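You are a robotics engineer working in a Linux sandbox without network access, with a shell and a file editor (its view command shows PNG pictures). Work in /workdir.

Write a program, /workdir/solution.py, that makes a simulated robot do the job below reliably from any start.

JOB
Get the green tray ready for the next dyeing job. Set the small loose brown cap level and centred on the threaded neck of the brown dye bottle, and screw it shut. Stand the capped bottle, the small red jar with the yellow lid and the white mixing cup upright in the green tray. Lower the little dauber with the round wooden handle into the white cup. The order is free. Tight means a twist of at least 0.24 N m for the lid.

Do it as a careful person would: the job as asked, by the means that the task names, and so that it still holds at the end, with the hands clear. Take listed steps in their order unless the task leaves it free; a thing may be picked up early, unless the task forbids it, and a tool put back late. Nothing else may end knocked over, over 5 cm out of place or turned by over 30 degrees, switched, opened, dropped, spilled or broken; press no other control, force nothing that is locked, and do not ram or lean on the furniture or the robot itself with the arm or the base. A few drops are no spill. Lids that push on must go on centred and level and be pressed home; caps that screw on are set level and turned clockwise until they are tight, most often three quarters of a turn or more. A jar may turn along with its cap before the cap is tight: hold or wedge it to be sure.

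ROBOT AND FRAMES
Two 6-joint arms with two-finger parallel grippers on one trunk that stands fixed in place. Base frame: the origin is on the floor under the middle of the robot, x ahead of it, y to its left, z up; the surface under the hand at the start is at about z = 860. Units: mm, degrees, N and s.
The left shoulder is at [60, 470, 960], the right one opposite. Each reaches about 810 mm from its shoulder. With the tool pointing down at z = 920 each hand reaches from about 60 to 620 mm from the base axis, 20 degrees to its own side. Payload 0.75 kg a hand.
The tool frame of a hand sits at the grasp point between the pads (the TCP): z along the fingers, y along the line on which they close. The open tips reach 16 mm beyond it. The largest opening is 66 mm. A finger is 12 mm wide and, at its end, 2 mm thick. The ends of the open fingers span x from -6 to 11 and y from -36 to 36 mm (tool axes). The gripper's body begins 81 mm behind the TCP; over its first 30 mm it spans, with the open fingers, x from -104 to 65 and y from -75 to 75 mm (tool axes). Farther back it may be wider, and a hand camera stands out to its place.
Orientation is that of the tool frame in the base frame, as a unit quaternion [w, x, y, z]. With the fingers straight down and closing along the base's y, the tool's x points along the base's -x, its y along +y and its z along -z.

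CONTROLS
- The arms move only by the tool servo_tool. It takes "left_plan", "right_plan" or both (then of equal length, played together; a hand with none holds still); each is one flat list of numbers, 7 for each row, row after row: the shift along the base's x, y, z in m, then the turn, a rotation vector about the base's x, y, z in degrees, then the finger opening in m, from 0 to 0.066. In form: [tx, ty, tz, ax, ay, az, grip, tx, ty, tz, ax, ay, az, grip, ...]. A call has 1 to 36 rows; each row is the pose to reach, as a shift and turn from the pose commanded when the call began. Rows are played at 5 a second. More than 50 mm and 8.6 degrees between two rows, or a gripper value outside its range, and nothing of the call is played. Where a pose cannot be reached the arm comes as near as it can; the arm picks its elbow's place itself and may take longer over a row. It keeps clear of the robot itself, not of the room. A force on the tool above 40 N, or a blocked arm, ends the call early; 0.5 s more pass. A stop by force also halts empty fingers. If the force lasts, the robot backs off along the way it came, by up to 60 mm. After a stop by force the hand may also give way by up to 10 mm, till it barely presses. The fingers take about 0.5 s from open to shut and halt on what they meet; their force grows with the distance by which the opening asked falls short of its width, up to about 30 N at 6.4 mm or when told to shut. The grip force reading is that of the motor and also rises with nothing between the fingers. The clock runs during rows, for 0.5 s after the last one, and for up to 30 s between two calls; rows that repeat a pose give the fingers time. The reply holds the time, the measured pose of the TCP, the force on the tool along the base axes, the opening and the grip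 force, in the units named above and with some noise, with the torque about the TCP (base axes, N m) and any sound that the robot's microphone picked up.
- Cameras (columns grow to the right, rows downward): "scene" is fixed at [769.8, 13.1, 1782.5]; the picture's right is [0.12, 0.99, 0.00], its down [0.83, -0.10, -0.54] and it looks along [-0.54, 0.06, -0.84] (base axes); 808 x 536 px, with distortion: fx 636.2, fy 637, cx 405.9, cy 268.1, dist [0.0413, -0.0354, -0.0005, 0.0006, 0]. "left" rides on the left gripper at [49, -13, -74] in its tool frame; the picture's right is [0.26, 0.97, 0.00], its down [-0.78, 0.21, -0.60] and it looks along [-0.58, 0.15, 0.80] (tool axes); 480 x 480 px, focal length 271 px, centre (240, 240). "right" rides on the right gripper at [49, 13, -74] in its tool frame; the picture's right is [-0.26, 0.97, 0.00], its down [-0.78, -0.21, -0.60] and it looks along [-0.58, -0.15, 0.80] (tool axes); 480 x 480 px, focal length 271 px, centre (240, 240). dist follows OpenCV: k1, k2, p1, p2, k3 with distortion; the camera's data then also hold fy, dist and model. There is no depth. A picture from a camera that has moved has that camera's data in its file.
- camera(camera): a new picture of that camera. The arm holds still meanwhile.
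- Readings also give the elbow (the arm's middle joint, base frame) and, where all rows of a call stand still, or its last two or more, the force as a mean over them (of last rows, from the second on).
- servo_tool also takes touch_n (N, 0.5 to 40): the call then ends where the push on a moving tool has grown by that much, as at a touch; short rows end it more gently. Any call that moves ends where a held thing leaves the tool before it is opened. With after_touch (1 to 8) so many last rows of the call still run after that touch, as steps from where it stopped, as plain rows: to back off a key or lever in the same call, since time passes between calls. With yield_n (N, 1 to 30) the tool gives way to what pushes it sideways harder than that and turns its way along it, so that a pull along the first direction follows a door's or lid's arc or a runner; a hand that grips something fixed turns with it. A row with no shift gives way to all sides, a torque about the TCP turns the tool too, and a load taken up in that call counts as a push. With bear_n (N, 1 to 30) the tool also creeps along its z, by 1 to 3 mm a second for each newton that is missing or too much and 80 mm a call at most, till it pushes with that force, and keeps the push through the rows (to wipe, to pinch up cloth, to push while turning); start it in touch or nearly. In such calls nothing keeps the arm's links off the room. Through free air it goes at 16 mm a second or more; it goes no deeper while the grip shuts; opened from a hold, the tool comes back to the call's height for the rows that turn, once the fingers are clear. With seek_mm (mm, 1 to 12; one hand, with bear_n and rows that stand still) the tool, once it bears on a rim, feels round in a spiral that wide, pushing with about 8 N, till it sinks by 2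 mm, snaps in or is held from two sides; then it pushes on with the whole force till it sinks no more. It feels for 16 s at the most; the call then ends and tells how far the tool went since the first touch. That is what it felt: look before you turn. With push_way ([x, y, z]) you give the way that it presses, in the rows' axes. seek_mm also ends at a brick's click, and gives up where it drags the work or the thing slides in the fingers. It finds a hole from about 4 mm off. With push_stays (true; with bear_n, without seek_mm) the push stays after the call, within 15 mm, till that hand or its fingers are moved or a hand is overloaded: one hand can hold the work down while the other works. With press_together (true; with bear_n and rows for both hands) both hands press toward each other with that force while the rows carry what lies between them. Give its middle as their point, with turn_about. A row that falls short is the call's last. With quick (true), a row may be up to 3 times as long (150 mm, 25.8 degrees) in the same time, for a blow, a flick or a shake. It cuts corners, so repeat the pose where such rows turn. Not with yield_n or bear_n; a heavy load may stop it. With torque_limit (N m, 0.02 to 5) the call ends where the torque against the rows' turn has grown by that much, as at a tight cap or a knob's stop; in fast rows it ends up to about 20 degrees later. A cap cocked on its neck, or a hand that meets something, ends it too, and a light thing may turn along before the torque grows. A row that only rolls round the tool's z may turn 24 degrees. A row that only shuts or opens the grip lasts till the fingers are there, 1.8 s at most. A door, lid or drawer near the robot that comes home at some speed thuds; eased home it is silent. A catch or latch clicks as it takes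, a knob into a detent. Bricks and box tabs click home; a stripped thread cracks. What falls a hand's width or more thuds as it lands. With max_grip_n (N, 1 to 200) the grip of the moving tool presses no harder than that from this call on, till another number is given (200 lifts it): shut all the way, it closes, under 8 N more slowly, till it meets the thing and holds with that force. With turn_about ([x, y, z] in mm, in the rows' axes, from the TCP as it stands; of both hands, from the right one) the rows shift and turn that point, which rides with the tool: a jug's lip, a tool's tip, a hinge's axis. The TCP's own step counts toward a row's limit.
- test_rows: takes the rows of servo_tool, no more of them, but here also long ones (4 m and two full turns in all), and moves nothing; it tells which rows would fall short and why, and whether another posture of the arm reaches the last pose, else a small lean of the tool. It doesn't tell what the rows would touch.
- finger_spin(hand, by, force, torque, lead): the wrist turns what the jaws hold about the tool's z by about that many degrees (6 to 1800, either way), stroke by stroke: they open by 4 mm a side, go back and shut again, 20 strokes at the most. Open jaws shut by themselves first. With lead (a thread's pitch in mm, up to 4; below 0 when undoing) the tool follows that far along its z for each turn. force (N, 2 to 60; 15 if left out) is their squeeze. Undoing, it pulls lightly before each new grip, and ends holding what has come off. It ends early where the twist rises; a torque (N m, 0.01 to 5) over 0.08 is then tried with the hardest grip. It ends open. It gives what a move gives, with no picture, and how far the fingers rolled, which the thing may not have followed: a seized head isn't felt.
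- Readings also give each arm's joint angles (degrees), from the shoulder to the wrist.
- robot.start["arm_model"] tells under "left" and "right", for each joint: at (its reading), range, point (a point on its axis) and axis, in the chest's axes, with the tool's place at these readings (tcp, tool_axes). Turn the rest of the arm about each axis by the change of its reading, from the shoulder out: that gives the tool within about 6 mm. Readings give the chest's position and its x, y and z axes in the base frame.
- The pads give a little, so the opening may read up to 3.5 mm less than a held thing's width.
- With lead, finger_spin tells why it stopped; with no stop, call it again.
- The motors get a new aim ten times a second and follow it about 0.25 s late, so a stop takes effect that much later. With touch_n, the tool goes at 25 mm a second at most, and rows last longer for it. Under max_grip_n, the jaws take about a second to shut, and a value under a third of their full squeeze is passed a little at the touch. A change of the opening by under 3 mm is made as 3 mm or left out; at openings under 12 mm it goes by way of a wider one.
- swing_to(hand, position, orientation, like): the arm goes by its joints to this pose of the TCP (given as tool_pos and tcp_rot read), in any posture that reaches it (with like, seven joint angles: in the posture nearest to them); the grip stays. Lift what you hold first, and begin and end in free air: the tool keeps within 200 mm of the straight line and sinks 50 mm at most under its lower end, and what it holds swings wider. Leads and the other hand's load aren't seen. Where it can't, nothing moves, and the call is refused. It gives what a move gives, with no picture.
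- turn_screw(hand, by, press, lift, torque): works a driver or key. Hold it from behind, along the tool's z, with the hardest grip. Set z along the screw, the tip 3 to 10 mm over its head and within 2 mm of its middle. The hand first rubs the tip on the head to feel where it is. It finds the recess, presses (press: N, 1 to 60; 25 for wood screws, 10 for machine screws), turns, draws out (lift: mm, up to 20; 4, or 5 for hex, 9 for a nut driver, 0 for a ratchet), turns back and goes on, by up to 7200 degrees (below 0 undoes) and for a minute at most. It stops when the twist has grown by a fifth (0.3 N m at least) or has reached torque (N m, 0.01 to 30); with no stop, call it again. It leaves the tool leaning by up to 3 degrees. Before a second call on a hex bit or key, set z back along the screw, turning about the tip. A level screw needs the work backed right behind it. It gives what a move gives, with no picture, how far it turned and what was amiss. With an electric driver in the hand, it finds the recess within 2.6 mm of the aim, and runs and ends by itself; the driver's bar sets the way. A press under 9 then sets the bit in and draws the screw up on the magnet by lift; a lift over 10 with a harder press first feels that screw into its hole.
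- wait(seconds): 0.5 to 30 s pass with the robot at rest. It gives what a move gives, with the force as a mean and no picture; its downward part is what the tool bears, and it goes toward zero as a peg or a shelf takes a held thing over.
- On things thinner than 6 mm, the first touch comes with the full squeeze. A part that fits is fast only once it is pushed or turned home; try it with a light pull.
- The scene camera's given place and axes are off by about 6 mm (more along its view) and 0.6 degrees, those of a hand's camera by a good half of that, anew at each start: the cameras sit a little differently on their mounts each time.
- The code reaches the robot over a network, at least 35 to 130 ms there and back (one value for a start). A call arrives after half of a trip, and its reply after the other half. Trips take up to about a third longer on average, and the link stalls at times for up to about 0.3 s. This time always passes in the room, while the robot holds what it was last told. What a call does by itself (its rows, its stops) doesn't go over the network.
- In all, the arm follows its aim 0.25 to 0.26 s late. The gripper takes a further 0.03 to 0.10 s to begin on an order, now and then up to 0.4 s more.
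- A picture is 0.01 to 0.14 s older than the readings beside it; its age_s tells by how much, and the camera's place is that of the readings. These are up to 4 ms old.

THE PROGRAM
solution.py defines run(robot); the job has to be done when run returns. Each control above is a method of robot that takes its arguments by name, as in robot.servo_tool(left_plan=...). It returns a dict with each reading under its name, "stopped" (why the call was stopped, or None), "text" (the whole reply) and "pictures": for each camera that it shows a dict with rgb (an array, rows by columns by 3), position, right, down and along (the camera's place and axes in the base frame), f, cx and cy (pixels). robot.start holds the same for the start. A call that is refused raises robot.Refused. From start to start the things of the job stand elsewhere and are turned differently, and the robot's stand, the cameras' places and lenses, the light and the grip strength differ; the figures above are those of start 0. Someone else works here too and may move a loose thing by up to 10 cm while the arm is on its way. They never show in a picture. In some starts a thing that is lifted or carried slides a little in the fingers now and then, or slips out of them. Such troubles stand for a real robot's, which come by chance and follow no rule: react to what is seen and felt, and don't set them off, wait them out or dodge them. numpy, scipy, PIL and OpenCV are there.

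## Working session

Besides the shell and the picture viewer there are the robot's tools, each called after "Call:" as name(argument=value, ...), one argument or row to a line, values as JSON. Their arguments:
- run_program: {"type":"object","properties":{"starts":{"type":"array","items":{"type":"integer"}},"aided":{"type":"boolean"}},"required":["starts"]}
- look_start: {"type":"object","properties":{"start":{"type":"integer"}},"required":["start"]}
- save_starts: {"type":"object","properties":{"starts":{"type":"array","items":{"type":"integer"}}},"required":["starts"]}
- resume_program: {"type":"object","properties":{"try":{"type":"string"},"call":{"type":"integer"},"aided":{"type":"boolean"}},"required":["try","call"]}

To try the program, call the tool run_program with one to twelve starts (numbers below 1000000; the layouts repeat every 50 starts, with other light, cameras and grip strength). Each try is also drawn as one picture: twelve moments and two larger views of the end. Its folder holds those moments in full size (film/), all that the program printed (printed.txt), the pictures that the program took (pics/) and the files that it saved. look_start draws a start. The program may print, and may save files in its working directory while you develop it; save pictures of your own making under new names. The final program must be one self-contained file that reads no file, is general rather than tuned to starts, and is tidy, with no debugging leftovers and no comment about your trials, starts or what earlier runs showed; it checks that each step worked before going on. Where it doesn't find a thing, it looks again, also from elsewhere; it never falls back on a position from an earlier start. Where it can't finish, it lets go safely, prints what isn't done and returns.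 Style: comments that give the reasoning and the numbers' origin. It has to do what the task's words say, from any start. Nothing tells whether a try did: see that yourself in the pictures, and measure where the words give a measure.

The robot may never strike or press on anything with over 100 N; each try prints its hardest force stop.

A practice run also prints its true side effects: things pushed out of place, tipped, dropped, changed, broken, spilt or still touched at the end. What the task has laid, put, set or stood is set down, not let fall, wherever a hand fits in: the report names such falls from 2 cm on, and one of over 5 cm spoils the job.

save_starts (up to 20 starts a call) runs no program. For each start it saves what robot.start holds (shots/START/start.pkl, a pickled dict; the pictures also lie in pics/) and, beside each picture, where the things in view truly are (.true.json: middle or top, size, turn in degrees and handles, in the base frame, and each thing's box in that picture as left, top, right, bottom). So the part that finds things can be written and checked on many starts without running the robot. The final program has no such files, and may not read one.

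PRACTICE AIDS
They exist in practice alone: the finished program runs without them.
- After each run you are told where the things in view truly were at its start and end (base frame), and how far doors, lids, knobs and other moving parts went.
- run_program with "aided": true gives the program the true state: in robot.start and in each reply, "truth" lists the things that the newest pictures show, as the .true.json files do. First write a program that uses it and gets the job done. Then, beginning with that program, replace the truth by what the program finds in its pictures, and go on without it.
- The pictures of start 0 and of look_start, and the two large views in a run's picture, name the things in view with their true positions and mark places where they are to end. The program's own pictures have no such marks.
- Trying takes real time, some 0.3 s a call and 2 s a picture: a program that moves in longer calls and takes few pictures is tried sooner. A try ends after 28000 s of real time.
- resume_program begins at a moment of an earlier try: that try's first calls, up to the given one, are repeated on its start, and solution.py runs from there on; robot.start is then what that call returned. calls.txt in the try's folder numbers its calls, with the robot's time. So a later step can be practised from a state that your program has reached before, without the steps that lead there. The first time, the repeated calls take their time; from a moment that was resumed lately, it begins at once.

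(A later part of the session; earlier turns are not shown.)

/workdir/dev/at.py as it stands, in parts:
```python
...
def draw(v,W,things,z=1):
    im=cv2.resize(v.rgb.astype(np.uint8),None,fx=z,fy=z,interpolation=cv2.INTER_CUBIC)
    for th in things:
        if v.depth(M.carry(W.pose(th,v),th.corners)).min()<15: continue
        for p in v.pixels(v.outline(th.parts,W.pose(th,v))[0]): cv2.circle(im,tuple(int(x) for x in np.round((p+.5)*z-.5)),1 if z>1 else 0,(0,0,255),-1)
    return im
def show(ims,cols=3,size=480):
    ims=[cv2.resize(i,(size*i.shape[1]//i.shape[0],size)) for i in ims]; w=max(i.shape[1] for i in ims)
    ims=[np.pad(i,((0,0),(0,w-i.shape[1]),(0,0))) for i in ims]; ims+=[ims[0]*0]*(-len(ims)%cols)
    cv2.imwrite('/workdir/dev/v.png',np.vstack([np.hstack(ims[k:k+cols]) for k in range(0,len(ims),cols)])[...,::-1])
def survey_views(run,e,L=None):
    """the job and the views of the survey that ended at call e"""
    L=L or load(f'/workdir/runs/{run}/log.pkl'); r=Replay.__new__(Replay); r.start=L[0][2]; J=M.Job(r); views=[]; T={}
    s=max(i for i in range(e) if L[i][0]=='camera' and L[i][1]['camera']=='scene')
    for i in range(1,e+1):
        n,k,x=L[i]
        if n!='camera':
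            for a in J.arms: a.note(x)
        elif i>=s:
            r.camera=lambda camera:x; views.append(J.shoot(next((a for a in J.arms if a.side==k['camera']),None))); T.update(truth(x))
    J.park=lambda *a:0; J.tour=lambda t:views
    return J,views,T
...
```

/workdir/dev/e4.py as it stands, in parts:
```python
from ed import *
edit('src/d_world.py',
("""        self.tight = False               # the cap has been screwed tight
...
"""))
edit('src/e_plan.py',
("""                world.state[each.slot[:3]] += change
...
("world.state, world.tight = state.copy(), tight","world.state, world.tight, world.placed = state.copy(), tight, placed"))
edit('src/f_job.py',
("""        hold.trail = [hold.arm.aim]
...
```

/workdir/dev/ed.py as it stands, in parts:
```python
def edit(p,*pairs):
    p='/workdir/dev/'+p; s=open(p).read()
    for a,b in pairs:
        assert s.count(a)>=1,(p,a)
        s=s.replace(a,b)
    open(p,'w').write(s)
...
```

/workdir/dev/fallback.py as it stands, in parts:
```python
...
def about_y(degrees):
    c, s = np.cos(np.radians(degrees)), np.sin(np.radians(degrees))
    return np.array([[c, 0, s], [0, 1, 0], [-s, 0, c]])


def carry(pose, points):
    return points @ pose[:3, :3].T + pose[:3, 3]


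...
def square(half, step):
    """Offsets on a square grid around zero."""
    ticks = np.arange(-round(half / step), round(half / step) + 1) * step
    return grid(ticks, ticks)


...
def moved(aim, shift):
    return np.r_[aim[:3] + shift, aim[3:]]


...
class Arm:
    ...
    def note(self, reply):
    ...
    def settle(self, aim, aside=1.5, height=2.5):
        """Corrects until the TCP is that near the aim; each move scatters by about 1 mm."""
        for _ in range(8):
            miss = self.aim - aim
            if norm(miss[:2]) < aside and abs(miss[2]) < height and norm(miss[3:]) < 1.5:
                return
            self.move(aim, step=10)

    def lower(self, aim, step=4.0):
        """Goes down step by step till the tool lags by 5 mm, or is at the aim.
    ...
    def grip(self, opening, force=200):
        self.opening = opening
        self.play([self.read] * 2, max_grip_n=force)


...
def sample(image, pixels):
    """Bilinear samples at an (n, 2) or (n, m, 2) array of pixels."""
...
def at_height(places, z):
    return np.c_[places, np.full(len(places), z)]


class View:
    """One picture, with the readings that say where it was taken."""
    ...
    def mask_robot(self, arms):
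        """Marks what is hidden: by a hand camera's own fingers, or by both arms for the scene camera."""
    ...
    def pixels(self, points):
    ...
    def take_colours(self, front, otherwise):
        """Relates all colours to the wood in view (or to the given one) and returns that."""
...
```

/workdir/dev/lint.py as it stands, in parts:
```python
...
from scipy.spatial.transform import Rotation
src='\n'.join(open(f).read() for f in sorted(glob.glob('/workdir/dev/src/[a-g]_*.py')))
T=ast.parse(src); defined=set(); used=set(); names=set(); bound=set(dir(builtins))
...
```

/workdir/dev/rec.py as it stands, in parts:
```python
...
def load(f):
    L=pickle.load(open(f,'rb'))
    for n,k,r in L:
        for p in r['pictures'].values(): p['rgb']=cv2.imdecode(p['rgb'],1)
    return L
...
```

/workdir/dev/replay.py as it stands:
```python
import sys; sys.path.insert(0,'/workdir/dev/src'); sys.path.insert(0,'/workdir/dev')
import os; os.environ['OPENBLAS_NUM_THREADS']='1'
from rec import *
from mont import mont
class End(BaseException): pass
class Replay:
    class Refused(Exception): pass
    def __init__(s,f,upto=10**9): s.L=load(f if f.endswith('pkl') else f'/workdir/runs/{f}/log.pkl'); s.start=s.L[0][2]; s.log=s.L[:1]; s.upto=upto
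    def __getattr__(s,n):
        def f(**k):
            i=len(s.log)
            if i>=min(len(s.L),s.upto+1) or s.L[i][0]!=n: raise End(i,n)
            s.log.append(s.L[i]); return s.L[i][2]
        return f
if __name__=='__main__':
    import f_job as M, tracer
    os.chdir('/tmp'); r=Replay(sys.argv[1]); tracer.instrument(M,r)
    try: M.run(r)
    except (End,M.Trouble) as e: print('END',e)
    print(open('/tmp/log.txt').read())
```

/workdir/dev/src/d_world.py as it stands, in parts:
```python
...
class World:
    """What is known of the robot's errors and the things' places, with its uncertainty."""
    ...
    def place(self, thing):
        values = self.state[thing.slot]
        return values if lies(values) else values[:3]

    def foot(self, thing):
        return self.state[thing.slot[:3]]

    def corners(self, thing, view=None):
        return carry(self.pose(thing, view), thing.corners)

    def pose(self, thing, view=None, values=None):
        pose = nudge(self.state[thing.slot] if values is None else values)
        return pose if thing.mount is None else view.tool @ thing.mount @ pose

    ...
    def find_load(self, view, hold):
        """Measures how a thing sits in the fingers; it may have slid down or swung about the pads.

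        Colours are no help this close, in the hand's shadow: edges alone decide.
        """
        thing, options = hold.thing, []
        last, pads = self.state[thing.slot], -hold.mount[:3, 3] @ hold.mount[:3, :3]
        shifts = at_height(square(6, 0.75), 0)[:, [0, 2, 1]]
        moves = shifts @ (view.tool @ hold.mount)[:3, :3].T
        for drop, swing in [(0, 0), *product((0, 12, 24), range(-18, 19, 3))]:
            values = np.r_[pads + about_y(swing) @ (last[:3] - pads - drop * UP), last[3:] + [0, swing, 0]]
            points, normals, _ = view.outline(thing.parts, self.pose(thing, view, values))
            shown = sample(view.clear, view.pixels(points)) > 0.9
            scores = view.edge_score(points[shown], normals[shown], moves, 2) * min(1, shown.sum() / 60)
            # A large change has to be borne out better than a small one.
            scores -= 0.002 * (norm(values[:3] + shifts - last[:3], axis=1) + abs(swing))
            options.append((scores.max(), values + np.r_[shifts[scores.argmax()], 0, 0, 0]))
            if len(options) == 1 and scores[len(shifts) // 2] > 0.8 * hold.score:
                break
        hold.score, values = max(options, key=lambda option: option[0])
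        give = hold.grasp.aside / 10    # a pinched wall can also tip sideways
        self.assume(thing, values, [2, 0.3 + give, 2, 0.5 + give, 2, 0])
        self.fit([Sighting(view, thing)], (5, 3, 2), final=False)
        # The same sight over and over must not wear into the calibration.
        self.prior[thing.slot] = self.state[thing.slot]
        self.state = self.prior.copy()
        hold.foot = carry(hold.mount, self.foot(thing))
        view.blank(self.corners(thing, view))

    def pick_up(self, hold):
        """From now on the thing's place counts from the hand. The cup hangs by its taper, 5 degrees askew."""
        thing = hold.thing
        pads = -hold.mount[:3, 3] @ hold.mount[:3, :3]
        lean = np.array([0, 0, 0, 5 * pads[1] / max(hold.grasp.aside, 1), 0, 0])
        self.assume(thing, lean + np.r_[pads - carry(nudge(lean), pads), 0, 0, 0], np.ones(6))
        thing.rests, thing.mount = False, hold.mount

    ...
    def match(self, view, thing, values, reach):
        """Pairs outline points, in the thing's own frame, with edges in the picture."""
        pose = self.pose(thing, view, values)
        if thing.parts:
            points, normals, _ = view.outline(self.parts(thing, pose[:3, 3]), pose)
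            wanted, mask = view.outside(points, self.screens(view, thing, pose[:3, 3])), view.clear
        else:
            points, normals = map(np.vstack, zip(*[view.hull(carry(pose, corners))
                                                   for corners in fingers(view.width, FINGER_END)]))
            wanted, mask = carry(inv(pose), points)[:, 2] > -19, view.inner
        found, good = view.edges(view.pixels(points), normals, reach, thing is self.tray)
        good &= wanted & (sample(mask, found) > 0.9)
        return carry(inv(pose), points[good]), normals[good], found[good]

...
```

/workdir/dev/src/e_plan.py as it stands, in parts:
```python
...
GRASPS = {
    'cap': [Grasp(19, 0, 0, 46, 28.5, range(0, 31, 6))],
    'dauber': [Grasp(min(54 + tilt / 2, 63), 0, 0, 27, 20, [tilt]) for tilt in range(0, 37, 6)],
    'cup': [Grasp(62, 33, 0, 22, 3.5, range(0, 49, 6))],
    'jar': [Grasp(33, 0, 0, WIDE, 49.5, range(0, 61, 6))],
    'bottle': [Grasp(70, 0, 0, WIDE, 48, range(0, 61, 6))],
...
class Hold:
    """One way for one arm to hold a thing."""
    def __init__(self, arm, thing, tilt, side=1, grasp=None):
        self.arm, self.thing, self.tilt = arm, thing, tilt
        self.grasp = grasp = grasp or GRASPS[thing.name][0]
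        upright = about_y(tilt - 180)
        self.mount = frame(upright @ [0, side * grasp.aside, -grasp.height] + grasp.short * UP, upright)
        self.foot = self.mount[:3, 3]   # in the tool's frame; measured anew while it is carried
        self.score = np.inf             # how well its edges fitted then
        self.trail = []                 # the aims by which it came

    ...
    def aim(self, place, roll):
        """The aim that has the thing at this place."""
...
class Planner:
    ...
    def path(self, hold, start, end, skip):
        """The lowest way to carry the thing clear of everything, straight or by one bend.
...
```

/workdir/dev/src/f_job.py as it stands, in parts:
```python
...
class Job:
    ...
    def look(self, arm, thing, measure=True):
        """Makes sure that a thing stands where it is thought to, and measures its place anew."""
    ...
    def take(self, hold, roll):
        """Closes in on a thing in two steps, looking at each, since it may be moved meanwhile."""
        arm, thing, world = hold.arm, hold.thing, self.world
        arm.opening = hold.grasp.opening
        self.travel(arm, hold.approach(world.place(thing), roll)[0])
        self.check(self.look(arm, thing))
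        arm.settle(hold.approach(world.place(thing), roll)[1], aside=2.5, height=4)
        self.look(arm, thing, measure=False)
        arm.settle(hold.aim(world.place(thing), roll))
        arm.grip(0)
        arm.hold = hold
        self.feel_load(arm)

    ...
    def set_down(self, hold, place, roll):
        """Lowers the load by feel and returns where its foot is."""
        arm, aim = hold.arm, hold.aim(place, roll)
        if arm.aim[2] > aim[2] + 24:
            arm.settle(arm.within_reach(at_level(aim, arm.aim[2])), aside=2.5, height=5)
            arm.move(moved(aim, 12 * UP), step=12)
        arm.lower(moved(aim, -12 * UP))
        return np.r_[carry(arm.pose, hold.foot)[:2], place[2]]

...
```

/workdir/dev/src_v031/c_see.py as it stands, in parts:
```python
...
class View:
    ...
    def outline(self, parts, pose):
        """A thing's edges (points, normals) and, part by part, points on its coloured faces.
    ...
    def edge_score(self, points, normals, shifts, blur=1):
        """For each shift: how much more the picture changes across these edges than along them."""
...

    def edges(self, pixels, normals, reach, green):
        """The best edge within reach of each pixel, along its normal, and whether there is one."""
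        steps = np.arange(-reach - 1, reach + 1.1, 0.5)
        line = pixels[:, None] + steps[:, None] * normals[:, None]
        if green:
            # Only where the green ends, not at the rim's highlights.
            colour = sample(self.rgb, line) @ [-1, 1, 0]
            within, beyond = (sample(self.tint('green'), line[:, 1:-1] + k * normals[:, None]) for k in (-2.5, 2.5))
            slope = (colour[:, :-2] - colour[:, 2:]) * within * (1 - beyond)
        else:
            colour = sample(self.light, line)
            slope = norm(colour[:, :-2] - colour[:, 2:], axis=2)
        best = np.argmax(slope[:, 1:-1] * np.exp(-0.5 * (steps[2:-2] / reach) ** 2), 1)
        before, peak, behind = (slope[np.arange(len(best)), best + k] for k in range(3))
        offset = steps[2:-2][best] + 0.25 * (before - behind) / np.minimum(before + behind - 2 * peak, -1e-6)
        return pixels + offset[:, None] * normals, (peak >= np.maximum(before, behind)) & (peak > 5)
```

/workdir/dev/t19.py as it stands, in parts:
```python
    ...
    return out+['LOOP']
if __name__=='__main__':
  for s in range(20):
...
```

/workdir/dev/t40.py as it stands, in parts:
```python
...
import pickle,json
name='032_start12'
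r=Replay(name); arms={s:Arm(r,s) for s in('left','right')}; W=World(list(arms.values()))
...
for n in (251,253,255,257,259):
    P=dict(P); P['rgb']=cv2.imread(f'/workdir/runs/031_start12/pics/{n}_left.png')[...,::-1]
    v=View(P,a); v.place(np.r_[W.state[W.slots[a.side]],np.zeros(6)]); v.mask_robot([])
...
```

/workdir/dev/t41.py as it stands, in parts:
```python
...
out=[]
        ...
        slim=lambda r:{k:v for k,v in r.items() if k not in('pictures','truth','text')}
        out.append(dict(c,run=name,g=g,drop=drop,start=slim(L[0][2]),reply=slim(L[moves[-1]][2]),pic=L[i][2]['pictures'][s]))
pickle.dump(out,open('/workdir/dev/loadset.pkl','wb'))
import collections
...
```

```bash
cd /workdir && cat > dev/t42.py <<'E'
"""benchmark of find_load: every picture from the nominal pose ('cold') or in sequence"""
from at import *
from f_job import *
import pickle,time,multiprocessing as mp
S=pickle.load(open('/workdir/dev/loadset.pkl','rb'))
c=[c for c in S if c['run']=='032_start12' and c['thing']=='jar'][0]
for n in (251,253,255,257,259):
    S.append(dict(c,run='031_start12',call=n,tilt=42,drop=31,pic=dict(c['pic'],rgb=cv2.imencode('.png',cv2.imread(f'/workdir/runs/031_start12/pics/{n}_left.png')[...,::-1])[1])))
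class R: pass
def setup(c):
    r=R(); r.start=dict(c['start'],pictures={}); 
    if not hasattr(setup,'pics'): setup.pics={}
    if c['run'] not in setup.pics:
        run=c['run'].replace('031','032'); setup.pics={c['run']:pickle.load(open(f'/workdir/runs/{run}/log.pkl','rb'))[0][2]}
    r.start=setup.pics[c['run']]
    arms={s:Arm(r,s) for s in('left','right')}; W=World(list(arms.values())); a=arms[c['side']]; a.note(dict(c['reply'],text=''))
    W.state=c['state'].copy(); W.prior=W.state.copy(); W.covariance=c['cov'].copy(); th=getattr(W,c['thing'])
    old=c['thing']=='dauber' and int(c['run'][:3])<27
    grasp=next((g for g in GRASPS[th.name] if c['tilt'] in g.tilts),GRASPS[th.name][0])
    h=Hold(a,th,c['tilt'],c['hand'],grasp._replace(height=60) if old else grasp); W.pick_up(h)
    return W,a,h,th
def view(c,W,a):
    v=View(dict(c['pic'],rgb=cv2.imdecode(c['pic']['rgb'],1)),a); v.place(np.r_[W.state[W.slots[a.side]],np.zeros(6)]); v.mask_robot([]); v.take_colours(250,np.array([180,145,115])); return v
def cold(i):
    c=S[i]; W,a,h,th=setup(c); v=view(c,W,a); t=time.time(); W.find_load(v,h); return i,W.state[th.slot].copy(),h.score,time.time()-t
def seq(I):
    W,a,h,th=setup(S[I[0]]); out=[]
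    for i in I:
        a.note(dict(S[i]['reply'],text='')); v=view(S[i],W,a); t=time.time(); W.find_load(v,h); out.append((i,W.state[th.slot].copy(),h.score,time.time()-t))
    return out
if __name__=='__main__':
    pick=eval('lambda c:'+(sys.argv[2] if len(sys.argv)>2 else 'True')); I=[i for i,c in enumerate(S) if pick(c)]
    with mp.Pool(2) as p:
        if sys.argv[1]=='cold': O=p.map(cold,I,20)
        else:
            G={}
            for i in I: G.setdefault((S[i]['run'],S[i]['g']),[]).append(i)
            O=sum(p.map(seq,list(G.values()),4),[])
    pickle.dump(O,open('/tmp/O.pkl','wb'))
    for n in ('jar','bottle','dauber','cup','cap'):
        o=[x for x in O if S[x[0]]['thing']==n]
        if not o: continue
        e=np.array([-x[1][2]-S[x[0]]['drop'] for x in o]); sc=np.array([x[2] for x in o])
        print(n,len(o),'err pct',np.percentile(e,[1,10,50,90,99]),'score',np.round(np.percentile(sc,[1,10,50,90]),2).tolist(),'t %.2f'%np.mean([x[3] for x in o]))
        for x,d in zip(o,e):
            if abs(d-np.median(e))>7: c=S[x[0]]; print('   ',x[0],c['run'],c['call'],'tilt',c['tilt'],'true',round(c['drop']),x[1][:5],round(x[2],2))
E
time dev/py t42.py cold | cut -c1-150
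```

```text
jar 261 err pct [-31.3  -1.7   0.7   3.3   5.9] score [0.22, 0.33, 0.39, 0.44] t 0.34
    2 019_start3 43 tilt 6 true 38 [ 1.5  0.2 -4.4 -0.1  0. ] 0.22
    3 019_start3 45 tilt 6 true 38 [-0.5 -0.   1.9  0.  -0.5] 0.23
    4 019_start3 47 tilt 6 true 38 [ -4.3  -0.2 -25.1   0.3   2.7] 0.23
    5 019_start3 49 tilt 6 true 38 [ -3.   -0.1 -31.3   0.2   1.1] 0.21
    6 019_start3 51 tilt 6 true 38 [ 2.3  0.  -4.8 -0.  -3.1] 0.17
    1006 031_start12 251 tilt 42 true 31 [-6.  -0.2 -1.1 -0.1  1.3] 0.22
    1007 031_start12 253 tilt 42 true 31 [-1.3  0.2 -6.3 -0.   2.8] 0.28
    1008 031_start12 255 tilt 42 true 31 [-2.7  0.1 -4.8  0.3  2.5] 0.28
    1009 031_start12 257 tilt 42 true 31 [-1.9  0.1 -5.3 -0.1  1.9] 0.26
    1010 031_start12 259 tilt 42 true 31 [-3.5  0.2 -5.3 -0.2  5.6] 0.24
bottle 311 err pct [-3.  -0.7  1.1  2.8  5.2] score [0.18, 0.23, 0.31, 0.39] t 0.72
    448 021_start3 245 tilt 30 true 22 [-2.2 -0.1 -5.4 -0.1 -1.5] 0.25
    449 021_start3 248 tilt 30 true 22 [-3.7 -0.1 -5.3 -0.1 -1.4] 0.24
dauber 160 err pct [-2.5 -0.7  2.   4.4  6.4] score [0.3, 0.34, 0.39, 0.44] t 0.24
cup 179 err pct [-3.  -2.2  0.6  4.   6.9] score [0.2, 0.31, 0.37, 0.42] t 0.34
    101 020_start10 68 tilt 0 true 2 [ -2.1   6.1 -11.2   5.9   0.1] 0.31
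cap 100 err pct [-1.6 -0.2  1.1  2.5  3.6] score [0.33, 0.36, 0.4, 0.46] t 0.19
real	3m44.816s
user	6m54.841s
sys	0m28.834s
```

```bash
cd /workdir && sed -n 1,40p dev/src/b_shape.py; sed -n '/^def hand/,$p' dev/src/b_shape.py | head -30; sed -n '/^class Arm/,/def solve/p' dev/src/a_arm.py
```

```text
from a_arm import *
# ------------------------------------------------------- shapes and colours

def lathe(*rings):
    """Points on rings of (radius, height) around the z axis."""
    turn = np.linspace(0, 2 * np.pi, 40, endpoint=False)
    return np.vstack([np.c_[r * np.cos(turn), r * np.sin(turn), np.full(40, z)] for r, z in rings])


def rounded_box(*rings):
    """Points on rectangles of (half width, half length, height) with 6 mm corners."""
    corner = lathe((6, 0))
    return np.vstack([corner + np.sign(corner + 1e-9) * [a - 6, b - 6, 0] + z * UP for a, b, z in rings])


def block(low, high):
    """Points through a box, at most 25 mm apart."""
    ticks = [np.linspace(a, b, int((b - a) // 25) + 2) for a, b in zip(low, high)]
    return np.stack(np.meshgrid(*ticks), -1).reshape(-1, 3)


def fingers(opening, corners):
    """Both fingers in the tool frame, from one's corners (y counted from its pad)."""
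    return [(corners + [0, opening / 2, 0]) * [1, side, 1] for side in (-1, 1)]


# All sizes are measured in the cameras' pictures. A finger is a wedge: its last
# 36 mm serve to calibrate the camera, and its whole bulk hides part of the room.
FINGER_END = np.array([[-1.3, 0, 16], [8.8, 0, 16], [8.8, 1.7, 16], [-1.3, 1.7, 16],
                       [-13.7, 3.4, -20], [14, 2, -20], [15.9, 18, -20], [-13.7, 18, -20]])
FINGER_BULK = np.array([[-3, -1, 17], [10, -1, 17], [10, 3, 17], [-3, 3, 17],
                        [-30, 5, -62], [22, 3, -62], [26, 40, -62], [-30, 40, -62.0]])

# For keeping clear: points along a finger, and the body (task sheet), camera and wrist.
FINGER = np.vstack([np.linspace(FINGER_END[:4], FINGER_END[4:], 4),
                    np.linspace(FINGER_END[4:], FINGER_BULK[4:], 4)]).reshape(-1, 3)
BODY = np.vstack([block((-104, -75, -111), (65, 75, -81)), block((35, -35, -81), (70, 35, -62)),
                  block((-45, -45, -230), (45, 45, -135))])


def hand(opening):
    return np.vstack([BODY, *fingers(opening, FINGER)])


# A thing is a stack of convex parts, each with the colours it may show. Parts
# without colours are mere lines, on a rim or on clear glass: they hide nothing.
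COLLAR = [(lathe((14.9, 111.2), (14.9, 112)), ()), (lathe((12.4, 112.8)), ())]
SHAPES = {
    'tray': [(rounded_box((61.2, 126.5, 0), (64.8, 129.2, 25)), ('green',))],
    'cup': [(lathe((27.8, 0), (36, 75)), ('white',)), (lathe((33.5, 75.1)), ())],
    'jar': [(lathe((23.8, 0), (25.8, 4), (25.8, 43), (24.2, 49.3)), ('red', 'paper', 'mint')),
            (lathe((25.2, 49.3), (25.2, 56.3), (21.6, 60)), ('yellow',))],
    'bottle': [(lathe((24.3, 2), (24.3, 18.4)), ('dye', 'moss')),
               (lathe((26.3, 18.4), (26.3, 71.6)), ('paper', 'mint', 'dye', 'moss')),
               (lathe((26.3, 71.6), (26.3, 85.2)), ('brown', 'dye', 'glass')),
               *COLLAR],
    'dauber': [(lathe((18.3, 0), (18.3, 16.3)), ('felt',)),
               (lathe((10.8, 16.3), (10.8, 66.3), (7.2, 70)), ('beech',))],
    'cap': [(lathe((14.9, 0), (14.9, 15.5)), ('brown',)), (lathe((14.7, 15.6)), ('plum', 'brown'))],
    'neck': COLLAR,
}

# How far from upright a thing's axis is when it has fallen over; cup and dauber taper.
LEANS = {'cup': [84], 'jar': [90], 'bottle': [90], 'dauber': [98], 'cap': [90]}

# Of the dauber in the cup only the top of the handle shows.
KNOB = [(lathe((10.8, 52), (10.8, 66.3), (7.2, 70)), ('beech',))]
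CUP_FLOOR = 7.0     # thickness of the cup's floor
TRAY_FLOOR = 3.0
TRAY_INSIDE = np.array([57.0, 122.0])   # half width and half length
class Arm:
    """One arm: its kinematics, its errors as far as they are known, and its moves."""

    # The upper arm is cranked: its line from shoulder to elbow runs 60 mm
    # aside in 300 mm (arm model).
    CRANK = 11.31
    # Measured friction: how far each joint trails its command, in degrees.
    TRAIL = np.array([0.1, 1.0, 0.55, 0.25, 0.3, 0.1])
    # A wrist bent by less than this is nearly singular: the arm balks at such rows.
    STRAIGHT = 7.0

    def __init__(self, robot, side):
        self.robot, self.side = robot, side
        model = robot.start['arm_model'][side]
        points = np.array(model['point'] + [model['tcp']])[[1, 3, 5, 7]]
        self.shoulder = points[0] + robot.start['chest position']
        self.links = norm(np.diff(points, axis=0), axis=1)
        # One arm is the other's mirror image, so its twisting joints count backwards.
        up = np.sign(model['axis'][0][2])
        self.signs = np.array([up, 1, 1, up, 1, up])
        self.errors = np.zeros(12)   # true minus read: six joint angles, then the pose of the arm's foot
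        self.opening = WIDE
        self.hold = None    # how it grips something, if it does
        self.note(robot.start)
        self.sent = self.read[:3, :3]   # the orientation last commanded
        self.camera = inv(self.read) @ camera_frame(robot.start['pictures'][side])

    def note(self, reply):
        def reading(name):
            return np.array(reply[f'{self.side}_{name}'], float)
        turn = Rotation.from_quat(np.roll(reading('tcp_rot'), -1))
        self.read = frame(reading('tool_pos'), turn.as_matrix())
        self.joints = np.delete(reading('joint angles'), 2) * self.signs
        self.width = float(reading('width'))
        self.elbow = reading('elbow')
        self.force, self.moment = reading('ft_force'), reading('moment')
        # A row that falls short ends the call too, but only the text says so.
        self.stopped = reply.get('stopped') or next(
            (line for line in reply.get('text', '').splitlines() if 'out of reach' in line), None)

    def forward(self, joints):
        upper = about_z(joints[0]) @ about_y(joints[1] + self.CRANK)
        fore = upper @ about_y(joints[2] - self.CRANK)
        tool = fore @ about_z(joints[3]) @ about_y(joints[4]) @ about_z(joints[5])
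        return frame(self.shoulder + self.links @ [upper[:, 2], fore[:, 2], tool[:, 2]], tool)

    def stand(self, errors):
        """From the arm's own idea of the room to the true room."""
        return frame(self.shoulder) @ nudge(errors[6:]) @ frame(-self.shoulder)

    def truly(self, joints, read, errors):
        """Where the tool is when it is read at this pose, given the arm's errors."""
        return self.stand(errors) @ self.forward(joints + errors[:6]) @ inv(self.forward(joints)) @ read

    def heading(self, point):
        return angle(point[1] - self.shoulder[1], point[0] - self.shoulder[0])

    def pose_at(self, aim):
        return frame(aim[:3], about_z(self.heading(aim)) @ about_y(180 - aim[3]) @ about_x(aim[5]) @ about_z(aim[4]))

    def aim_of(self, pose):
        ahead, across, up = about_z(self.heading(pose[:3, 3])).T @ pose[:3, :3]
        return np.r_[pose[:3, 3], angle(ahead[2], -up[2]), angle(across[0], across[1]),
                     angle(-across[2], norm(across[:2]))]

    def solve(self, aim):
```

```bash
cd /workdir && python3 - <<'E'
s=open('dev/t41.py').read()
s=s.replace("out.append(dict(c,run=name,","ref=max(k for k in range(g) if L[k][1].get('camera')==s); mv=lambda k:slim(L[max(m for m in moves if m<=k)][2])\n        out.append(dict(c,ref=L[ref][2]['pictures'][s],ref_reply=mv(ref),grip_reply=mv(g),run=name,")
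open('dev/t41.py','w').write(s)
E
dev/py t41.py | head -1
cat > dev/t43.py <<'E'
from t42 import *
def skin(v,th,pose):
    pts=np.vstack([np.linspace(c[:40],c[-40:],int(np.ptp(c[:,2]))//3+1).reshape(-1,3) for c,col in th.parts if col])
    to=carry(inv(pose),v.camera[:3,3])-pts
    ok=np.sum(pts[:,:2]*to[:,:2],1)>0.1*norm(pts[:,:2],axis=1)*norm(to,axis=1)
    px=v.pixels(carry(pose,pts)); ok&=sample(v.clear,px)>0.9
    return pts[ok],sample(v.colour,px[ok])
WT=np.array([1,2,2])
def match(v,sk,pose,moves):
    pts,col=sk
    if len(pts)<10: return np.zeros(len(moves))
    px=v.pixels(carry(pose,pts)+moves[:,None]); w=sample(v.clear,px)[...,None]; now=sample(v.colour,px)*WT; col=col*WT
    n=w.sum(1,keepdims=True)+1e-6; a=col-(w*col).sum(1,keepdims=True)/n; b=now-(w*now).sum(1,keepdims=True)/n
    return 2*(w*a*b).sum((1,2))/((w*(a*a+b*b)).sum((1,2))+0.03*len(pts))
def getskin(c,W,a,h):
    a.errors=W.state[W.slots[a.side][6:]]
    a.note(dict(c['ref_reply'],text='')); v=view(dict(pic=c['ref']),W,a); a.note(dict(c['grip_reply'],text=''))
    sk=skin(v,h.thing,a.pose@h.mount); a.note(dict(c['reply'],text='')); return sk
def prof(i):
    c=S[i]; W,a,h,th=setup(c); sk=getskin(c,W,a,h); v=view(c,W,a)
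    last,pads=W.state[th.slot],-h.mount[:3,3]@h.mount[:3,:3]
    shifts=at_height(square(6,1.5),0)[:,[0,2,1]]; moves=shifts@(v.tool@h.mount)[:3,:3].T; rows=[]
    for drop,swing in product((0,12,24,36),range(-18,19,6)):
        values=np.r_[pads+about_y(swing)@(last[:3]-pads-drop*UP),last[3:]+[0,swing,0]]
        m=match(v,sk,W.pose(th,v,values),moves); rows.append((m.max(),-(values[2]+shifts[m.argmax(),2]),swing))
    rows=np.array(rows); near=abs(rows[:,1]-c['drop'])<9
    return i,len(sk[0]),rows[rows[:,0].argmax()],rows[near,0].max(initial=-1),rows[abs(rows[:,1]-c['drop'])>15,0].max()
if __name__=='__main__':
    I=[i for i,c in enumerate(S) if c['drop']>12 or i%3==0]
    with mp.Pool(2) as p: O=p.map(prof,I,20)
    for n in ('jar','bottle','dauber','cup','cap'):
        for lo,hi in((0,0),(6,12),(18,30),(36,80)):
            o=[x for x in O if S[x[0]]['thing']==n and lo<=S[x[0]]['tilt']<=hi]
            if o: print(n,lo,hi,len(o),'pts',np.percentile([x[1] for x in o],[0,50]),'true',np.round(np.percentile([x[3] for x in o],[0,10,50]),2).tolist(),'margin',np.round(np.percentile([x[3]-x[4] for x in o],[0,10,50]),2).tolist())
    for x in O:
        c=S[x[0]]
        if c['drop']>12: print(c['run'],c['call'],c['thing'],c['tilt'],round(c['drop']),x[2],round(x[3],2),round(x[4],2))
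E
time dev/py t43.py
```

```text
1006 Counter({('bottle', np.False_): 307, ('jar', np.False_): 245, ('cup', np.False_): 179, ('dauber', np.False_): 150, ('cap', np.False_): 100, ('jar', np.True_): 11, ('dauber', np.True_): 10, ('bottle', np.True_): 4})
jar 0 0 4 pts [199.  205.5] true [0.58, 0.6, 0.7] margin [0.28, 0.29, 0.37]
jar 6 12 24 pts [234. 255.] true [0.7, 0.77, 0.85] margin [0.0, 0.16, 0.39]
jar 18 30 28 pts [295. 315.] true [0.76, 0.8, 0.86] margin [0.29, 0.42, 0.56]
jar 36 80 42 pts [315. 318.] true [0.52, 0.7, 0.82] margin [0.35, 0.43, 0.54]
bottle 0 0 30 pts [180. 230.] true [0.22, 0.52, 0.75] margin [-0.18, -0.03, 0.07]
bottle 6 12 32 pts [281.  331.5] true [0.34, 0.72, 0.83] margin [0.03, 0.11, 0.2]
bottle 18 30 19 pts [377. 395.] true [0.5, 0.68, 0.84] margin [0.15, 0.2, 0.43]
bottle 36 80 25 pts [359. 400.] true [0.62, 0.73, 0.83] margin [0.08, 0.18, 0.35]
dauber 0 0 40 pts [285. 313.] true [0.76, 0.78, 0.82] margin [0.0, 0.03, 0.09]
dauber 6 12 12 pts [330. 340.] true [0.76, 0.77, 0.83] margin [-0.02, 0.01, 0.08]
dauber 18 30 6 pts [377. 379.] true [0.79, 0.81, 0.84] margin [0.07, 0.1, 0.14]
cup 0 0 43 pts [104. 182.] true [0.07, 0.11, 0.34] margin [-0.13, -0.07, -0.02]
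cup 6 12 10 pts [239. 299.] true [-0.0, 0.1, 0.36] margin [-0.16, -0.16, -0.04]
cup 18 30 6 pts [308. 338.] true [0.01, 0.02, 0.16] margin [-0.12, -0.08, -0.02]
cap 0 0 30 pts [77. 87.] true [0.46, 0.61, 0.73] margin [-0.15, 0.0, 0.18]
cap 6 12 4 pts [105. 105.] true [0.8, 0.82, 0.88] margin [0.23, 0.25, 0.46]
cap 18 30 2 pts [105. 105.] true [0.84, 0.84, 0.84] margin [0.7, 0.71, 0.74]
019_start3 38 jar 6 28 [ 0.9 31.5  0. ] 0.95 0.49
019_start3 41 jar 6 35 [ 0.9 39.   0. ] 0.92 0.65
019_start3 43 jar 6 38 [ 0.9 42.   0. ] 0.9 0.52
019_start3 45 jar 6 38 [ 0.8 42.   0. ] 0.84 0.51
019_start3 47 jar 6 38 [ 0.8 42.   0. ] 0.82 0.51
019_start3 49 jar 6 38 [ 0.8 37.5  0. ] 0.79 0.5
019_start3 51 jar 6 38 [ 0.7 37.5  0. ] 0.7 0.48
019_start4 89 dauber 0 18 [ 0.8 27.   0. ] 0.83 0.52
019_start4 92 dauber 0 18 [ 0.8 19.5  0. ] 0.83 0.49
019_start4 94 dauber 0 17 [ 0.8 19.5  0. ] 0.79 0.47
019_start4 96 dauber 0 17 [ 0.8 22.5  0. ] 0.77 0.49
019_start4 98 dauber 0 16 [ 0.8 23.5  6. ] 0.79 0.72
020_start8 166 bottle 18 23 [ 0.9 19.5  0. ] 0.89 0.72
020_start8 168 bottle 18 23 [ 0.9 19.5  0. ] 0.87 0.72
021_start19 37 jar 6 17 [ 0.8 15.   0. ] 0.8 0.63
021_start19 40 jar 6 16 [0.8 4.5 0. ] 0.79 0.64
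021_start19 42 jar 6 16 [0.8 4.5 0. ] 0.79 0.64
021_start19 44 jar 6 16 [0.8 4.5 0. ] 0.79 0.79
021_start3 245 bottle 30 22 [ 0.8 27.   0. ] 0.85 0.14
021_start3 248 bottle 30 22 [ 0.8 28.5  0. ] 0.83 0.2
028_start28 100 dauber 6 20 [ 0.8 24.   0. ] 0.79 0.77
028_start28 103 dauber 6 21 [ 0.8 33.   0. ] 0.78 0.71
028_start28 106 dauber 6 21 [ 0.8 33.   0. ] 0.79 0.71
028_start28 108 dauber 6 21 [ 0.8 36.   0. ] 0.76 0.78
028_start28 110 dauber 6 21 [ 0.8 33.   0. ] 0.77 0.75
031_start12 251 jar 42 31 [ 0.9 35.6  6. ] 0.91 0.06
031_start12 253 jar 42 31 [ 0.9 35.6  6. ] 0.89 0.05
031_start12 255 jar 42 31 [ 0.9 35.6  6. ] 0.89 0.05
031_start12 257 jar 42 31 [ 0.9 34.1  6. ] 0.88 0.05
031_start12 259 jar 42 31 [ 0.9 34.1  6. ] 0.87 0.03
real	0m20.143s
user	0m36.975s
sys	0m1.621s
```

```bash
cd /workdir && cat dev/ed.py | head -20; cat > /tmp/e.py <<'E'
import sys; sys.path.insert(0,'/workdir/dev')
def rep(f,a,b):
    p='/workdir/dev/src/'+f; s=open(p).read(); assert s.count(a)==1,(f,a,s.count(a)); open(p,'w').write(s.replace(a,b))
rep('c_see.py','''    def edges(self, pixels, normals, reach, green):''','''    def pattern(self, parts, pose):
        """Points on the side of a round thing that faces the camera, in its own frame, and their colours."""
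        rings = [corners.reshape(-1, 40, 3)[:, ::2] for corners, colours in parts if colours]
        points = np.vstack([np.linspace(part[0], part[-1], int(np.ptp(part[..., 2])) // 3 + 1) for part in rings])
        points = points.reshape(-1, 3)
        towards, pixels = carry(inv(pose), self.camera[:3, 3]) - points, self.pixels(carry(pose, points))
        facing = np.sum(points[:, :2] * towards[:, :2], 1) > 0.1 * norm(points[:, :2], axis=1) * norm(towards, axis=1)
        shown = facing & (sample(self.clear, pixels) > 0.9)
        return points[shown], sample(self.colour, pixels[shown])

    def pattern_score(self, pattern, pose, shifts):
        """For each shift: how alike the colours vary here and in a pattern; 1 at best, 0 where all is plain."""
        pixels = self.pixels(carry(pose, pattern[0]) + shifts[:, None])
        clear = sample(self.clear, pixels)[..., None]

        def spread(colours):    # hues count double, since shadows change them less
            mean = np.sum(clear * colours, 1, keepdims=True) / (clear.sum(1, keepdims=True) + 1e-6)
            return clear * (colours - mean) * [1, 2, 2]
        then, now = spread(pattern[1]), spread(sample(self.colour, pixels))
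        return 2 * np.sum(then * now, (1, 2)) / np.sum(then ** 2 + now ** 2 + 0.01, (1, 2)).clip(1e-6)

    def edges(self, pixels, normals, reach, green):''')
rep('d_world.py','''        Colours are no help this close, in the hand's shadow: edges alone decide.
''','''        Edges tell the place sharply, but a label's rim can pass for the thing's
        foot. The pattern that it showed before it was taken tells them apart.
''')
rep('d_world.py','product((0, 12, 24), range(-18, 19, 3))','product((0, 12, 24, 36), range(-18, 19, 3))')
rep('d_world.py','''            points, normals, _ = view.outline(thing.parts, self.pose(thing, view, values))
            shown = sample(view.clear, view.pixels(points)) > 0.9
            scores = view.edge_score(points[shown], normals[shown], moves, 2) * min(1, shown.sum() / 60)
''','''            pose = self.pose(thing, view, values)
            points, normals, _ = view.outline(thing.parts, pose)
            shown = sample(view.clear, view.pixels(points)) > 0.9
            scores = view.edge_score(points[shown], normals[shown], moves, 2) * min(1, shown.sum() / 60)
            scores += 0.3 * view.pattern_score(hold.pattern, pose, moves)
''')
rep('d_world.py','> 0.8 * hold.score:','> 0.9 * hold.score:')
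rep('e_plan.py','''        self.score = np.inf             # how well its edges fitted then
''','''        self.score = np.inf             # how well it fitted then
        self.pattern = None             # its looks just before it was taken
''')
rep('f_job.py','''        self.look(arm, thing, measure=False)
        arm.settle(hold.aim(world.place(thing), roll))
        arm.grip(0)
        arm.hold = hold
''','''        view = self.look(arm, thing, measure=False)
        arm.settle(hold.aim(world.place(thing), roll))
        arm.grip(0)
        arm.hold, hold.pattern = hold, view.pattern(thing.parts, arm.pose @ hold.mount)
''')
E
python3 /tmp/e.py; cp /tmp/e.py dev/e_last.py; python3 - <<'E'
s=open('/workdir/dev/t42.py').read()
s=s.replace("    return W,a,h,th\n","""    a.errors=W.state[W.slots[a.side][6:]]
    a.note(dict(c['ref_reply'],text='')); v=view(dict(pic=c['ref']),W,a); a.note(dict(c['grip_reply'],text=''))
    h.pattern=v.pattern(th.parts,a.pose@h.mount); a.note(dict(c['reply'],text=''))
    return W,a,h,th
""")
open('/workdir/dev/t42.py','w').write(s)
E
cp /tmp/O.pkl /tmp/O_old.pkl; time dev/py t42.py cold "c['drop']>9 or c['call']%3==0" | cut -c1-150
```

```text
def edit(p,*pairs):
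    p='/workdir/dev/'+p; s=open(p).read()
    for a,b in pairs:
        assert s.count(a)>=1,(p,a)
        s=s.replace(a,b)
    open(p,'w').write(s)
def span(p,a,b,new):
    p='/workdir/dev/'+p; s=open(p).read(); i=s.index(a); j=s.index(b,i) if b else len(s)
    open(p,'w').write(s[:i]+new+s[j:])
jar 98 err pct [-2.2 -1.6  0.9  2.6  5.3] score [0.43, 0.52, 0.59, 0.66] t 0.75
bottle 111 err pct [-3.7 -1.1  1.3  3.   6.2] score [0.24, 0.39, 0.52, 0.62] t 1.24
    810 027_start25 297 tilt 0 true -1 [  5.2   0.1 -12.    0.1   0.6] 0.25
dauber 61 err pct [-2.2 -0.8  1.8  4.7  6.6] score [0.51, 0.55, 0.61, 0.68] t 0.62
cup 56 err pct [-3.1 -2.3  0.5  4.5  6.8] score [0.23, 0.34, 0.41, 0.48] t 0.66
    753 027_start24 102 tilt 24 true 0 [-2.7 -3.8 -8.9 -3.4  4. ] 0.3
cap 35 err pct [-1.4 -0.7  0.7  2.6  3. ] score [0.45, 0.5, 0.56, 0.64] t 0.33
real	2m37.564s
user	4m52.182s
sys	0m14.382s
```

```bash
cd /workdir && time dev/py t42.py seq | cut -c1-150; cat > dev/t44.py <<'E'
from t42 import *
ims=[]
for i in map(int,sys.argv[1:]):
    c=S[i]; W,a,h,th=setup(c); v=view(c,W,a); W.find_load(v,h); im=draw(v,W,[th],2)
    for p in v.pixels(carry(W.pose(th,v),h.pattern[0])): cv2.circle(im,tuple(np.int32(p*2)),2,(0,255,0),-1)
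    ims.append(im); ims.append(cv2.imdecode(c['ref']['rgb'],1))
show(ims,4,400)
E
dev/py t44.py 810 753
```

```text
jar 261 err pct [-2.2 -1.2  0.8  2.4  5.8] score [0.51, 0.55, 0.61, 0.67] t 0.50
bottle 311 err pct [-2.6 -0.8  1.2  3.  16.4] score [0.26, 0.41, 0.54, 0.63] t 0.62
    338 021_start16 220 tilt 0 true -1 [ -1.6   0.6 -15.6   0.4   5.3] 0.35
    339 021_start16 222 tilt 0 true 0 [ -1.8   0.7 -14.9   0.3   5.2] 0.26
    340 021_start16 224 tilt 0 true -1 [ -1.3   0.9 -16.1   0.3   5.6] 0.27
    810 027_start25 297 tilt 0 true -1 [  3.1   0.1 -15.3   0.6   2.8] 0.31
    811 027_start25 299 tilt 0 true -1 [  3.7  -0.1 -21.8   0.8   3.9] 0.25
    812 027_start25 301 tilt 0 true -1 [  3.   -0.2 -21.6   0.9   4.1] 0.28
dauber 160 err pct [-2.3 -0.9  2.2  4.8  7.6] score [0.55, 0.58, 0.63, 0.67] t 0.39
cup 179 err pct [-2.7 -1.7  0.1  7.6 14.2] score [0.28, 0.34, 0.41, 0.49] t 0.57
    14 019_start3 109 tilt 6 true 3 [  0.2  -6.3 -14.   -5.4  -0.2] 0.42
    15 019_start3 111 tilt 6 true 3 [  0.4  -6.3 -14.8  -5.6  -0.2] 0.33
    16 019_start3 113 tilt 6 true 3 [  0.5  -6.4 -15.5  -5.8  -0.2] 0.32
    27 019_start4 64 tilt 0 true 2 [ -2.8   6.6 -10.8   5.8   0.3] 0.45
    391 021_start19 138 tilt 0 true 3 [ -6.4  -5.8 -12.3  -4.8   2.8] 0.48
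    392 021_start19 140 tilt 0 true 2 [ -5.3  -5.8 -17.3  -5.1   2.4] 0.5
    393 021_start19 142 tilt 0 true 3 [ -5.3  -5.8 -16.6  -5.4   2.4] 0.39
    394 021_start19 144 tilt 0 true 2 [ -5.4  -5.7 -14.1  -5.4   2.2] 0.37
    434 021_start3 107 tilt 6 true 2 [ -0.   -6.7 -12.   -4.9  -0.9] 0.34
    556 026_start8 221 tilt 12 true 3 [  0.8  -5.9 -10.3  -8.   -0.4] 0.42
    557 026_start8 223 tilt 12 true 3 [  0.4  -6.9 -16.4 -10.7   2.2] 0.42
    558 026_start8 225 tilt 12 true 3 [  0.7  -6.7 -17.2 -11.1   2.3] 0.39
    559 026_start8 227 tilt 12 true 2 [  1.2  -5.2 -15.4  -9.8   1.2] 0.37
    693 027_start22 97 tilt 0 true 2 [-2.1 -6.  -9.6 -4.7 -0.4] 0.32
    752 027_start24 100 tilt 24 true 0 [-2.  -3.8 -8.7 -3.3  3.4] 0.34
    753 027_start24 102 tilt 24 true 0 [-2.1 -2.8 -9.1 -2.4  3.5] 0.33
    754 027_start24 104 tilt 24 true 0 [-2.  -2.8 -9.3 -2.5  3.5] 0.41
    755 027_start24 106 tilt 24 true 0 [ 2.7 -1.3 -8.4 -2.   0.5] 0.37
    953 028_start31 68 tilt 0 true 3 [ -2.1  -7.7 -12.4  -5.7   0.6] 0.4
    954 028_start31 70 tilt 0 true 3 [ -1.9  -7.8 -13.3  -5.7   0.5] 0.32
cap 100 err pct [-2.8 -0.3  0.8  2.7  3.8] score [0.42, 0.48, 0.56, 0.66] t 0.29
real	4m30.724s
user	8m44.705s
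sys	0m8.849s
```

View /workdir/dev/v.png

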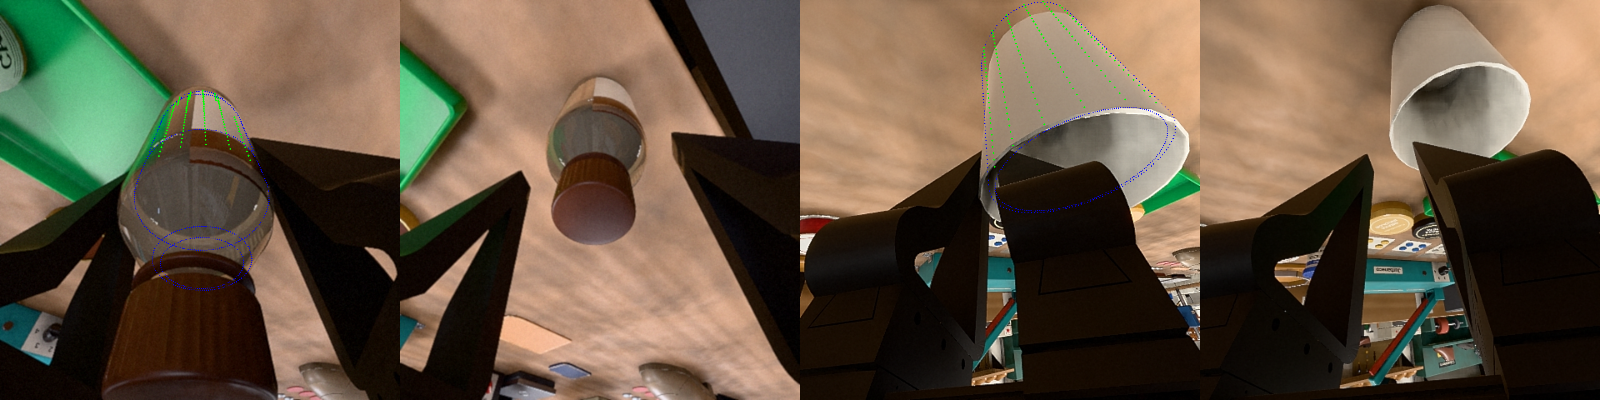

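```bash
cd /workdir && sed -n '/    def follow/,$p' dev/src/a_arm.py
```

```text
    def follow(self, aims):
        """Runs through closely spaced aims."""
        path = [self.joints]
        for joints in map(self.command_for, aims):
            if joints[4] * path[-1][4] < 0:
                self.trace(path[1:])
                self.swing(joints)
                path = [self.joints]
            # A row may span 50 mm and 8.6 degrees, less what the lead for friction takes up.
            change = inv(self.forward(path[-1])) @ self.forward(joints)
            rows = max(np.degrees(Rotation.from_matrix(change[:3, :3]).magnitude()) / 5.5, norm(change[:3, 3]) / 31)
            path.extend(np.linspace(path[-1], joints, int(rows) + 2)[1:])
        self.trace(path[1:])

    def trace(self, path):
        """Plays one row for each set of joints.

        Each joint is led by most of what it trails (all of it would overshoot).
        Where a joint reverses, its lead changes sides over two rows, so that no
        row gets too long. The last row takes the lead back, so every call starts
        unstrained.
        """
        for first in range(0, len(path), 30):
            poses, way, lead, mark = [], np.zeros(6), np.zeros(6), self.joints
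            rows = path[first:first + 30]
            for joints in rows + rows[-1:] * 2:
                moving = abs(joints - mark) > 0.1   # the readings' step
                way, mark = np.where(moving, [np.sign(joints - mark), joints], [way, mark])
                lead += np.clip(way - lead, -1, 1)
                poses.append(self.forward(joints + 0.8 * self.TRAIL * lead))
            self.play(poses + [self.forward(joints)])
            self.check_arrival()

    def check_arrival(self):
        if self.stopped:
            raise Trouble(f'the {self.side} arm did not arrive: {self.stopped}')

    def move(self, *aims, step=25.0):
        """Goes in straight lines through the aims, step mm a row."""
        self.follow(between([self.aim, *aims], step))

    def settle(self, aim, aside=1.5, height=2.5):
        """Corrects until the TCP is that near the aim; each move scatters by about 1 mm."""
        for _ in range(8):
            miss = self.aim - aim
            if norm(miss[:2]) < aside and abs(miss[2]) < height and norm(miss[3:]) < 1.5:
                return
            self.move(aim, step=10)

    def lower(self, aim, step=4.0):
        """Goes down step by step till the tool lags by 5 mm, or is at the aim.

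        The joints are springs of 1 to 3 N/mm, so that lag is a gentle push; it
        tells of a touch more surely than the force, which is full of friction.
        """
        lag = 0.0
        for _ in range(60):
            height = self.aim[2]
            if height < aim[2] + 1 or lag > 5:
                break
            self.move(at_level(aim, height - step), step=step / 2)
            lag = max(0.0, lag + step - (height - self.aim[2]) - 0.5)

    def twist(self, degrees, pitch=0.0, **options):
        """Turns the wrist alone, sinking by pitch mm a turn; returns how far it got.

        At 6 degrees a row a stop on torque overshoots by only a tenth of a N m or two.
        """
        start, turns = self.joints[5], np.linspace(0, degrees, int(abs(degrees) / 6) + 2)[1:]
        self.play([frame(-UP * pitch * turn / 360) @ self.read @ frame(np.zeros(3), about_z(turn))
                   for turn in turns], **options)
        return self.joints[5] - start

    def holds(self):
        """Is the opening that of the thing? The pads give by up to 3.5 mm (task sheet)."""
        return self.width > 1.2 and abs(self.width - self.hold.grasp.width) < 5

    def grip(self, opening, force=200):
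        self.opening = opening
        self.play([self.read] * 2, max_grip_n=force)


def between(aims, step):
    """Aims along straight lines, at most step mm and step / 5 degrees apart."""
    path = []
    for start, end in zip(aims, aims[1:]):
        change = end - start
        count = int(np.ceil(max(norm(change[:3]), 5 * norm(change[3:]), 0.1) / step))
        path += [start + change * (k + 1) / count for k in range(count)]
    return path


def camera_frame(picture):
    axes = np.transpose([picture['right'], picture['down'], picture['along']])
    return frame(picture['position'], Rotation.from_matrix(axes).as_matrix())
```

```bash
cd /workdir && cat > /tmp/e.py <<'E'
import sys; sys.path.insert(0,'/workdir/dev')
from ed import *
edit('src/d_world.py',('''            scores += 0.3 * view.pattern_score(hold.pattern, pose, moves)
''','''            if thing is not self.cup:   # it is plain white
                scores += 0.3 * view.pattern_score(hold.pattern, pose, moves)
'''),('scores -= 0.002 * (norm(values[:3]','scores -= 0.003 * (norm(values[:3]'),('> 0.9 * hold.score:','> 0.85 * hold.score:'))
edit('src/f_job.py',('''        arm.lower(moved(aim, -12 * UP))
        return np.r_''','''        arm.lower(moved(aim, -35 * UP))     # far enough even if a slide was misjudged
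        return np.r_'''))
E
python3 /tmp/e.py; dev/py t42.py cold "c['drop']>9" | cut -c1-150;  time dev/py t42.py seq "c['thing']=='cup' or c['thing']=='bottle' and c['tilt']<13" | cut -c1-150
```

```text
jar 16 err pct [-2.2 -2.1  0.6  1.6  1.6] score [0.39, 0.39, 0.49, 0.56] t 0.70
bottle 7 err pct [-5.1 -4.4  1.   3.3  3.6] score [0.41, 0.43, 0.45, 0.53] t 1.32
dauber 10 err pct [0.2 1.2 3.4 6.4 6.9] score [0.47, 0.49, 0.53, 0.59] t 0.61
bottle 182 err pct [-1.5 -0.1  1.4  3.5 17.2] score [0.25, 0.38, 0.5, 0.62] t 0.54
    338 021_start16 220 tilt 0 true -1 [ -2.1   0.7 -10.    0.6   5. ] 0.34
    339 021_start16 222 tilt 0 true 0 [-3.6  0.5 -8.3  0.6  4.7] 0.27
    340 021_start16 224 tilt 0 true -1 [-3.   0.6 -7.9  0.6  4.3] 0.27
    810 027_start25 297 tilt 0 true -1 [  3.1   0.1 -15.3   0.6   2.8] 0.29
    811 027_start25 299 tilt 0 true -1 [  3.7  -0.1 -21.8   0.8   3.9] 0.24
    812 027_start25 301 tilt 0 true -1 [  3.   -0.2 -21.6   0.9   4.1] 0.28
cup 179 err pct [-2.7 -1.5  0.5  5.2 12.5] score [0.25, 0.33, 0.37, 0.43] t 0.27
    391 021_start19 138 tilt 0 true 3 [ -6.4  -5.8 -12.3  -4.8   2.8] 0.46
    392 021_start19 140 tilt 0 true 2 [ -5.3  -5.8 -17.3  -5.1   2.4] 0.44
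    393 021_start19 142 tilt 0 true 3 [ -5.3  -5.8 -16.6  -5.4   2.4] 0.39
    394 021_start19 144 tilt 0 true 2 [ -5.4  -5.7 -14.1  -5.4   2.2] 0.37
    433 021_start3 105 tilt 6 true 3 [ -0.2  -6.8 -11.2  -5.3  -0.6] 0.34
real	1m20.215s
user	2m25.244s
sys	0m7.994s
```

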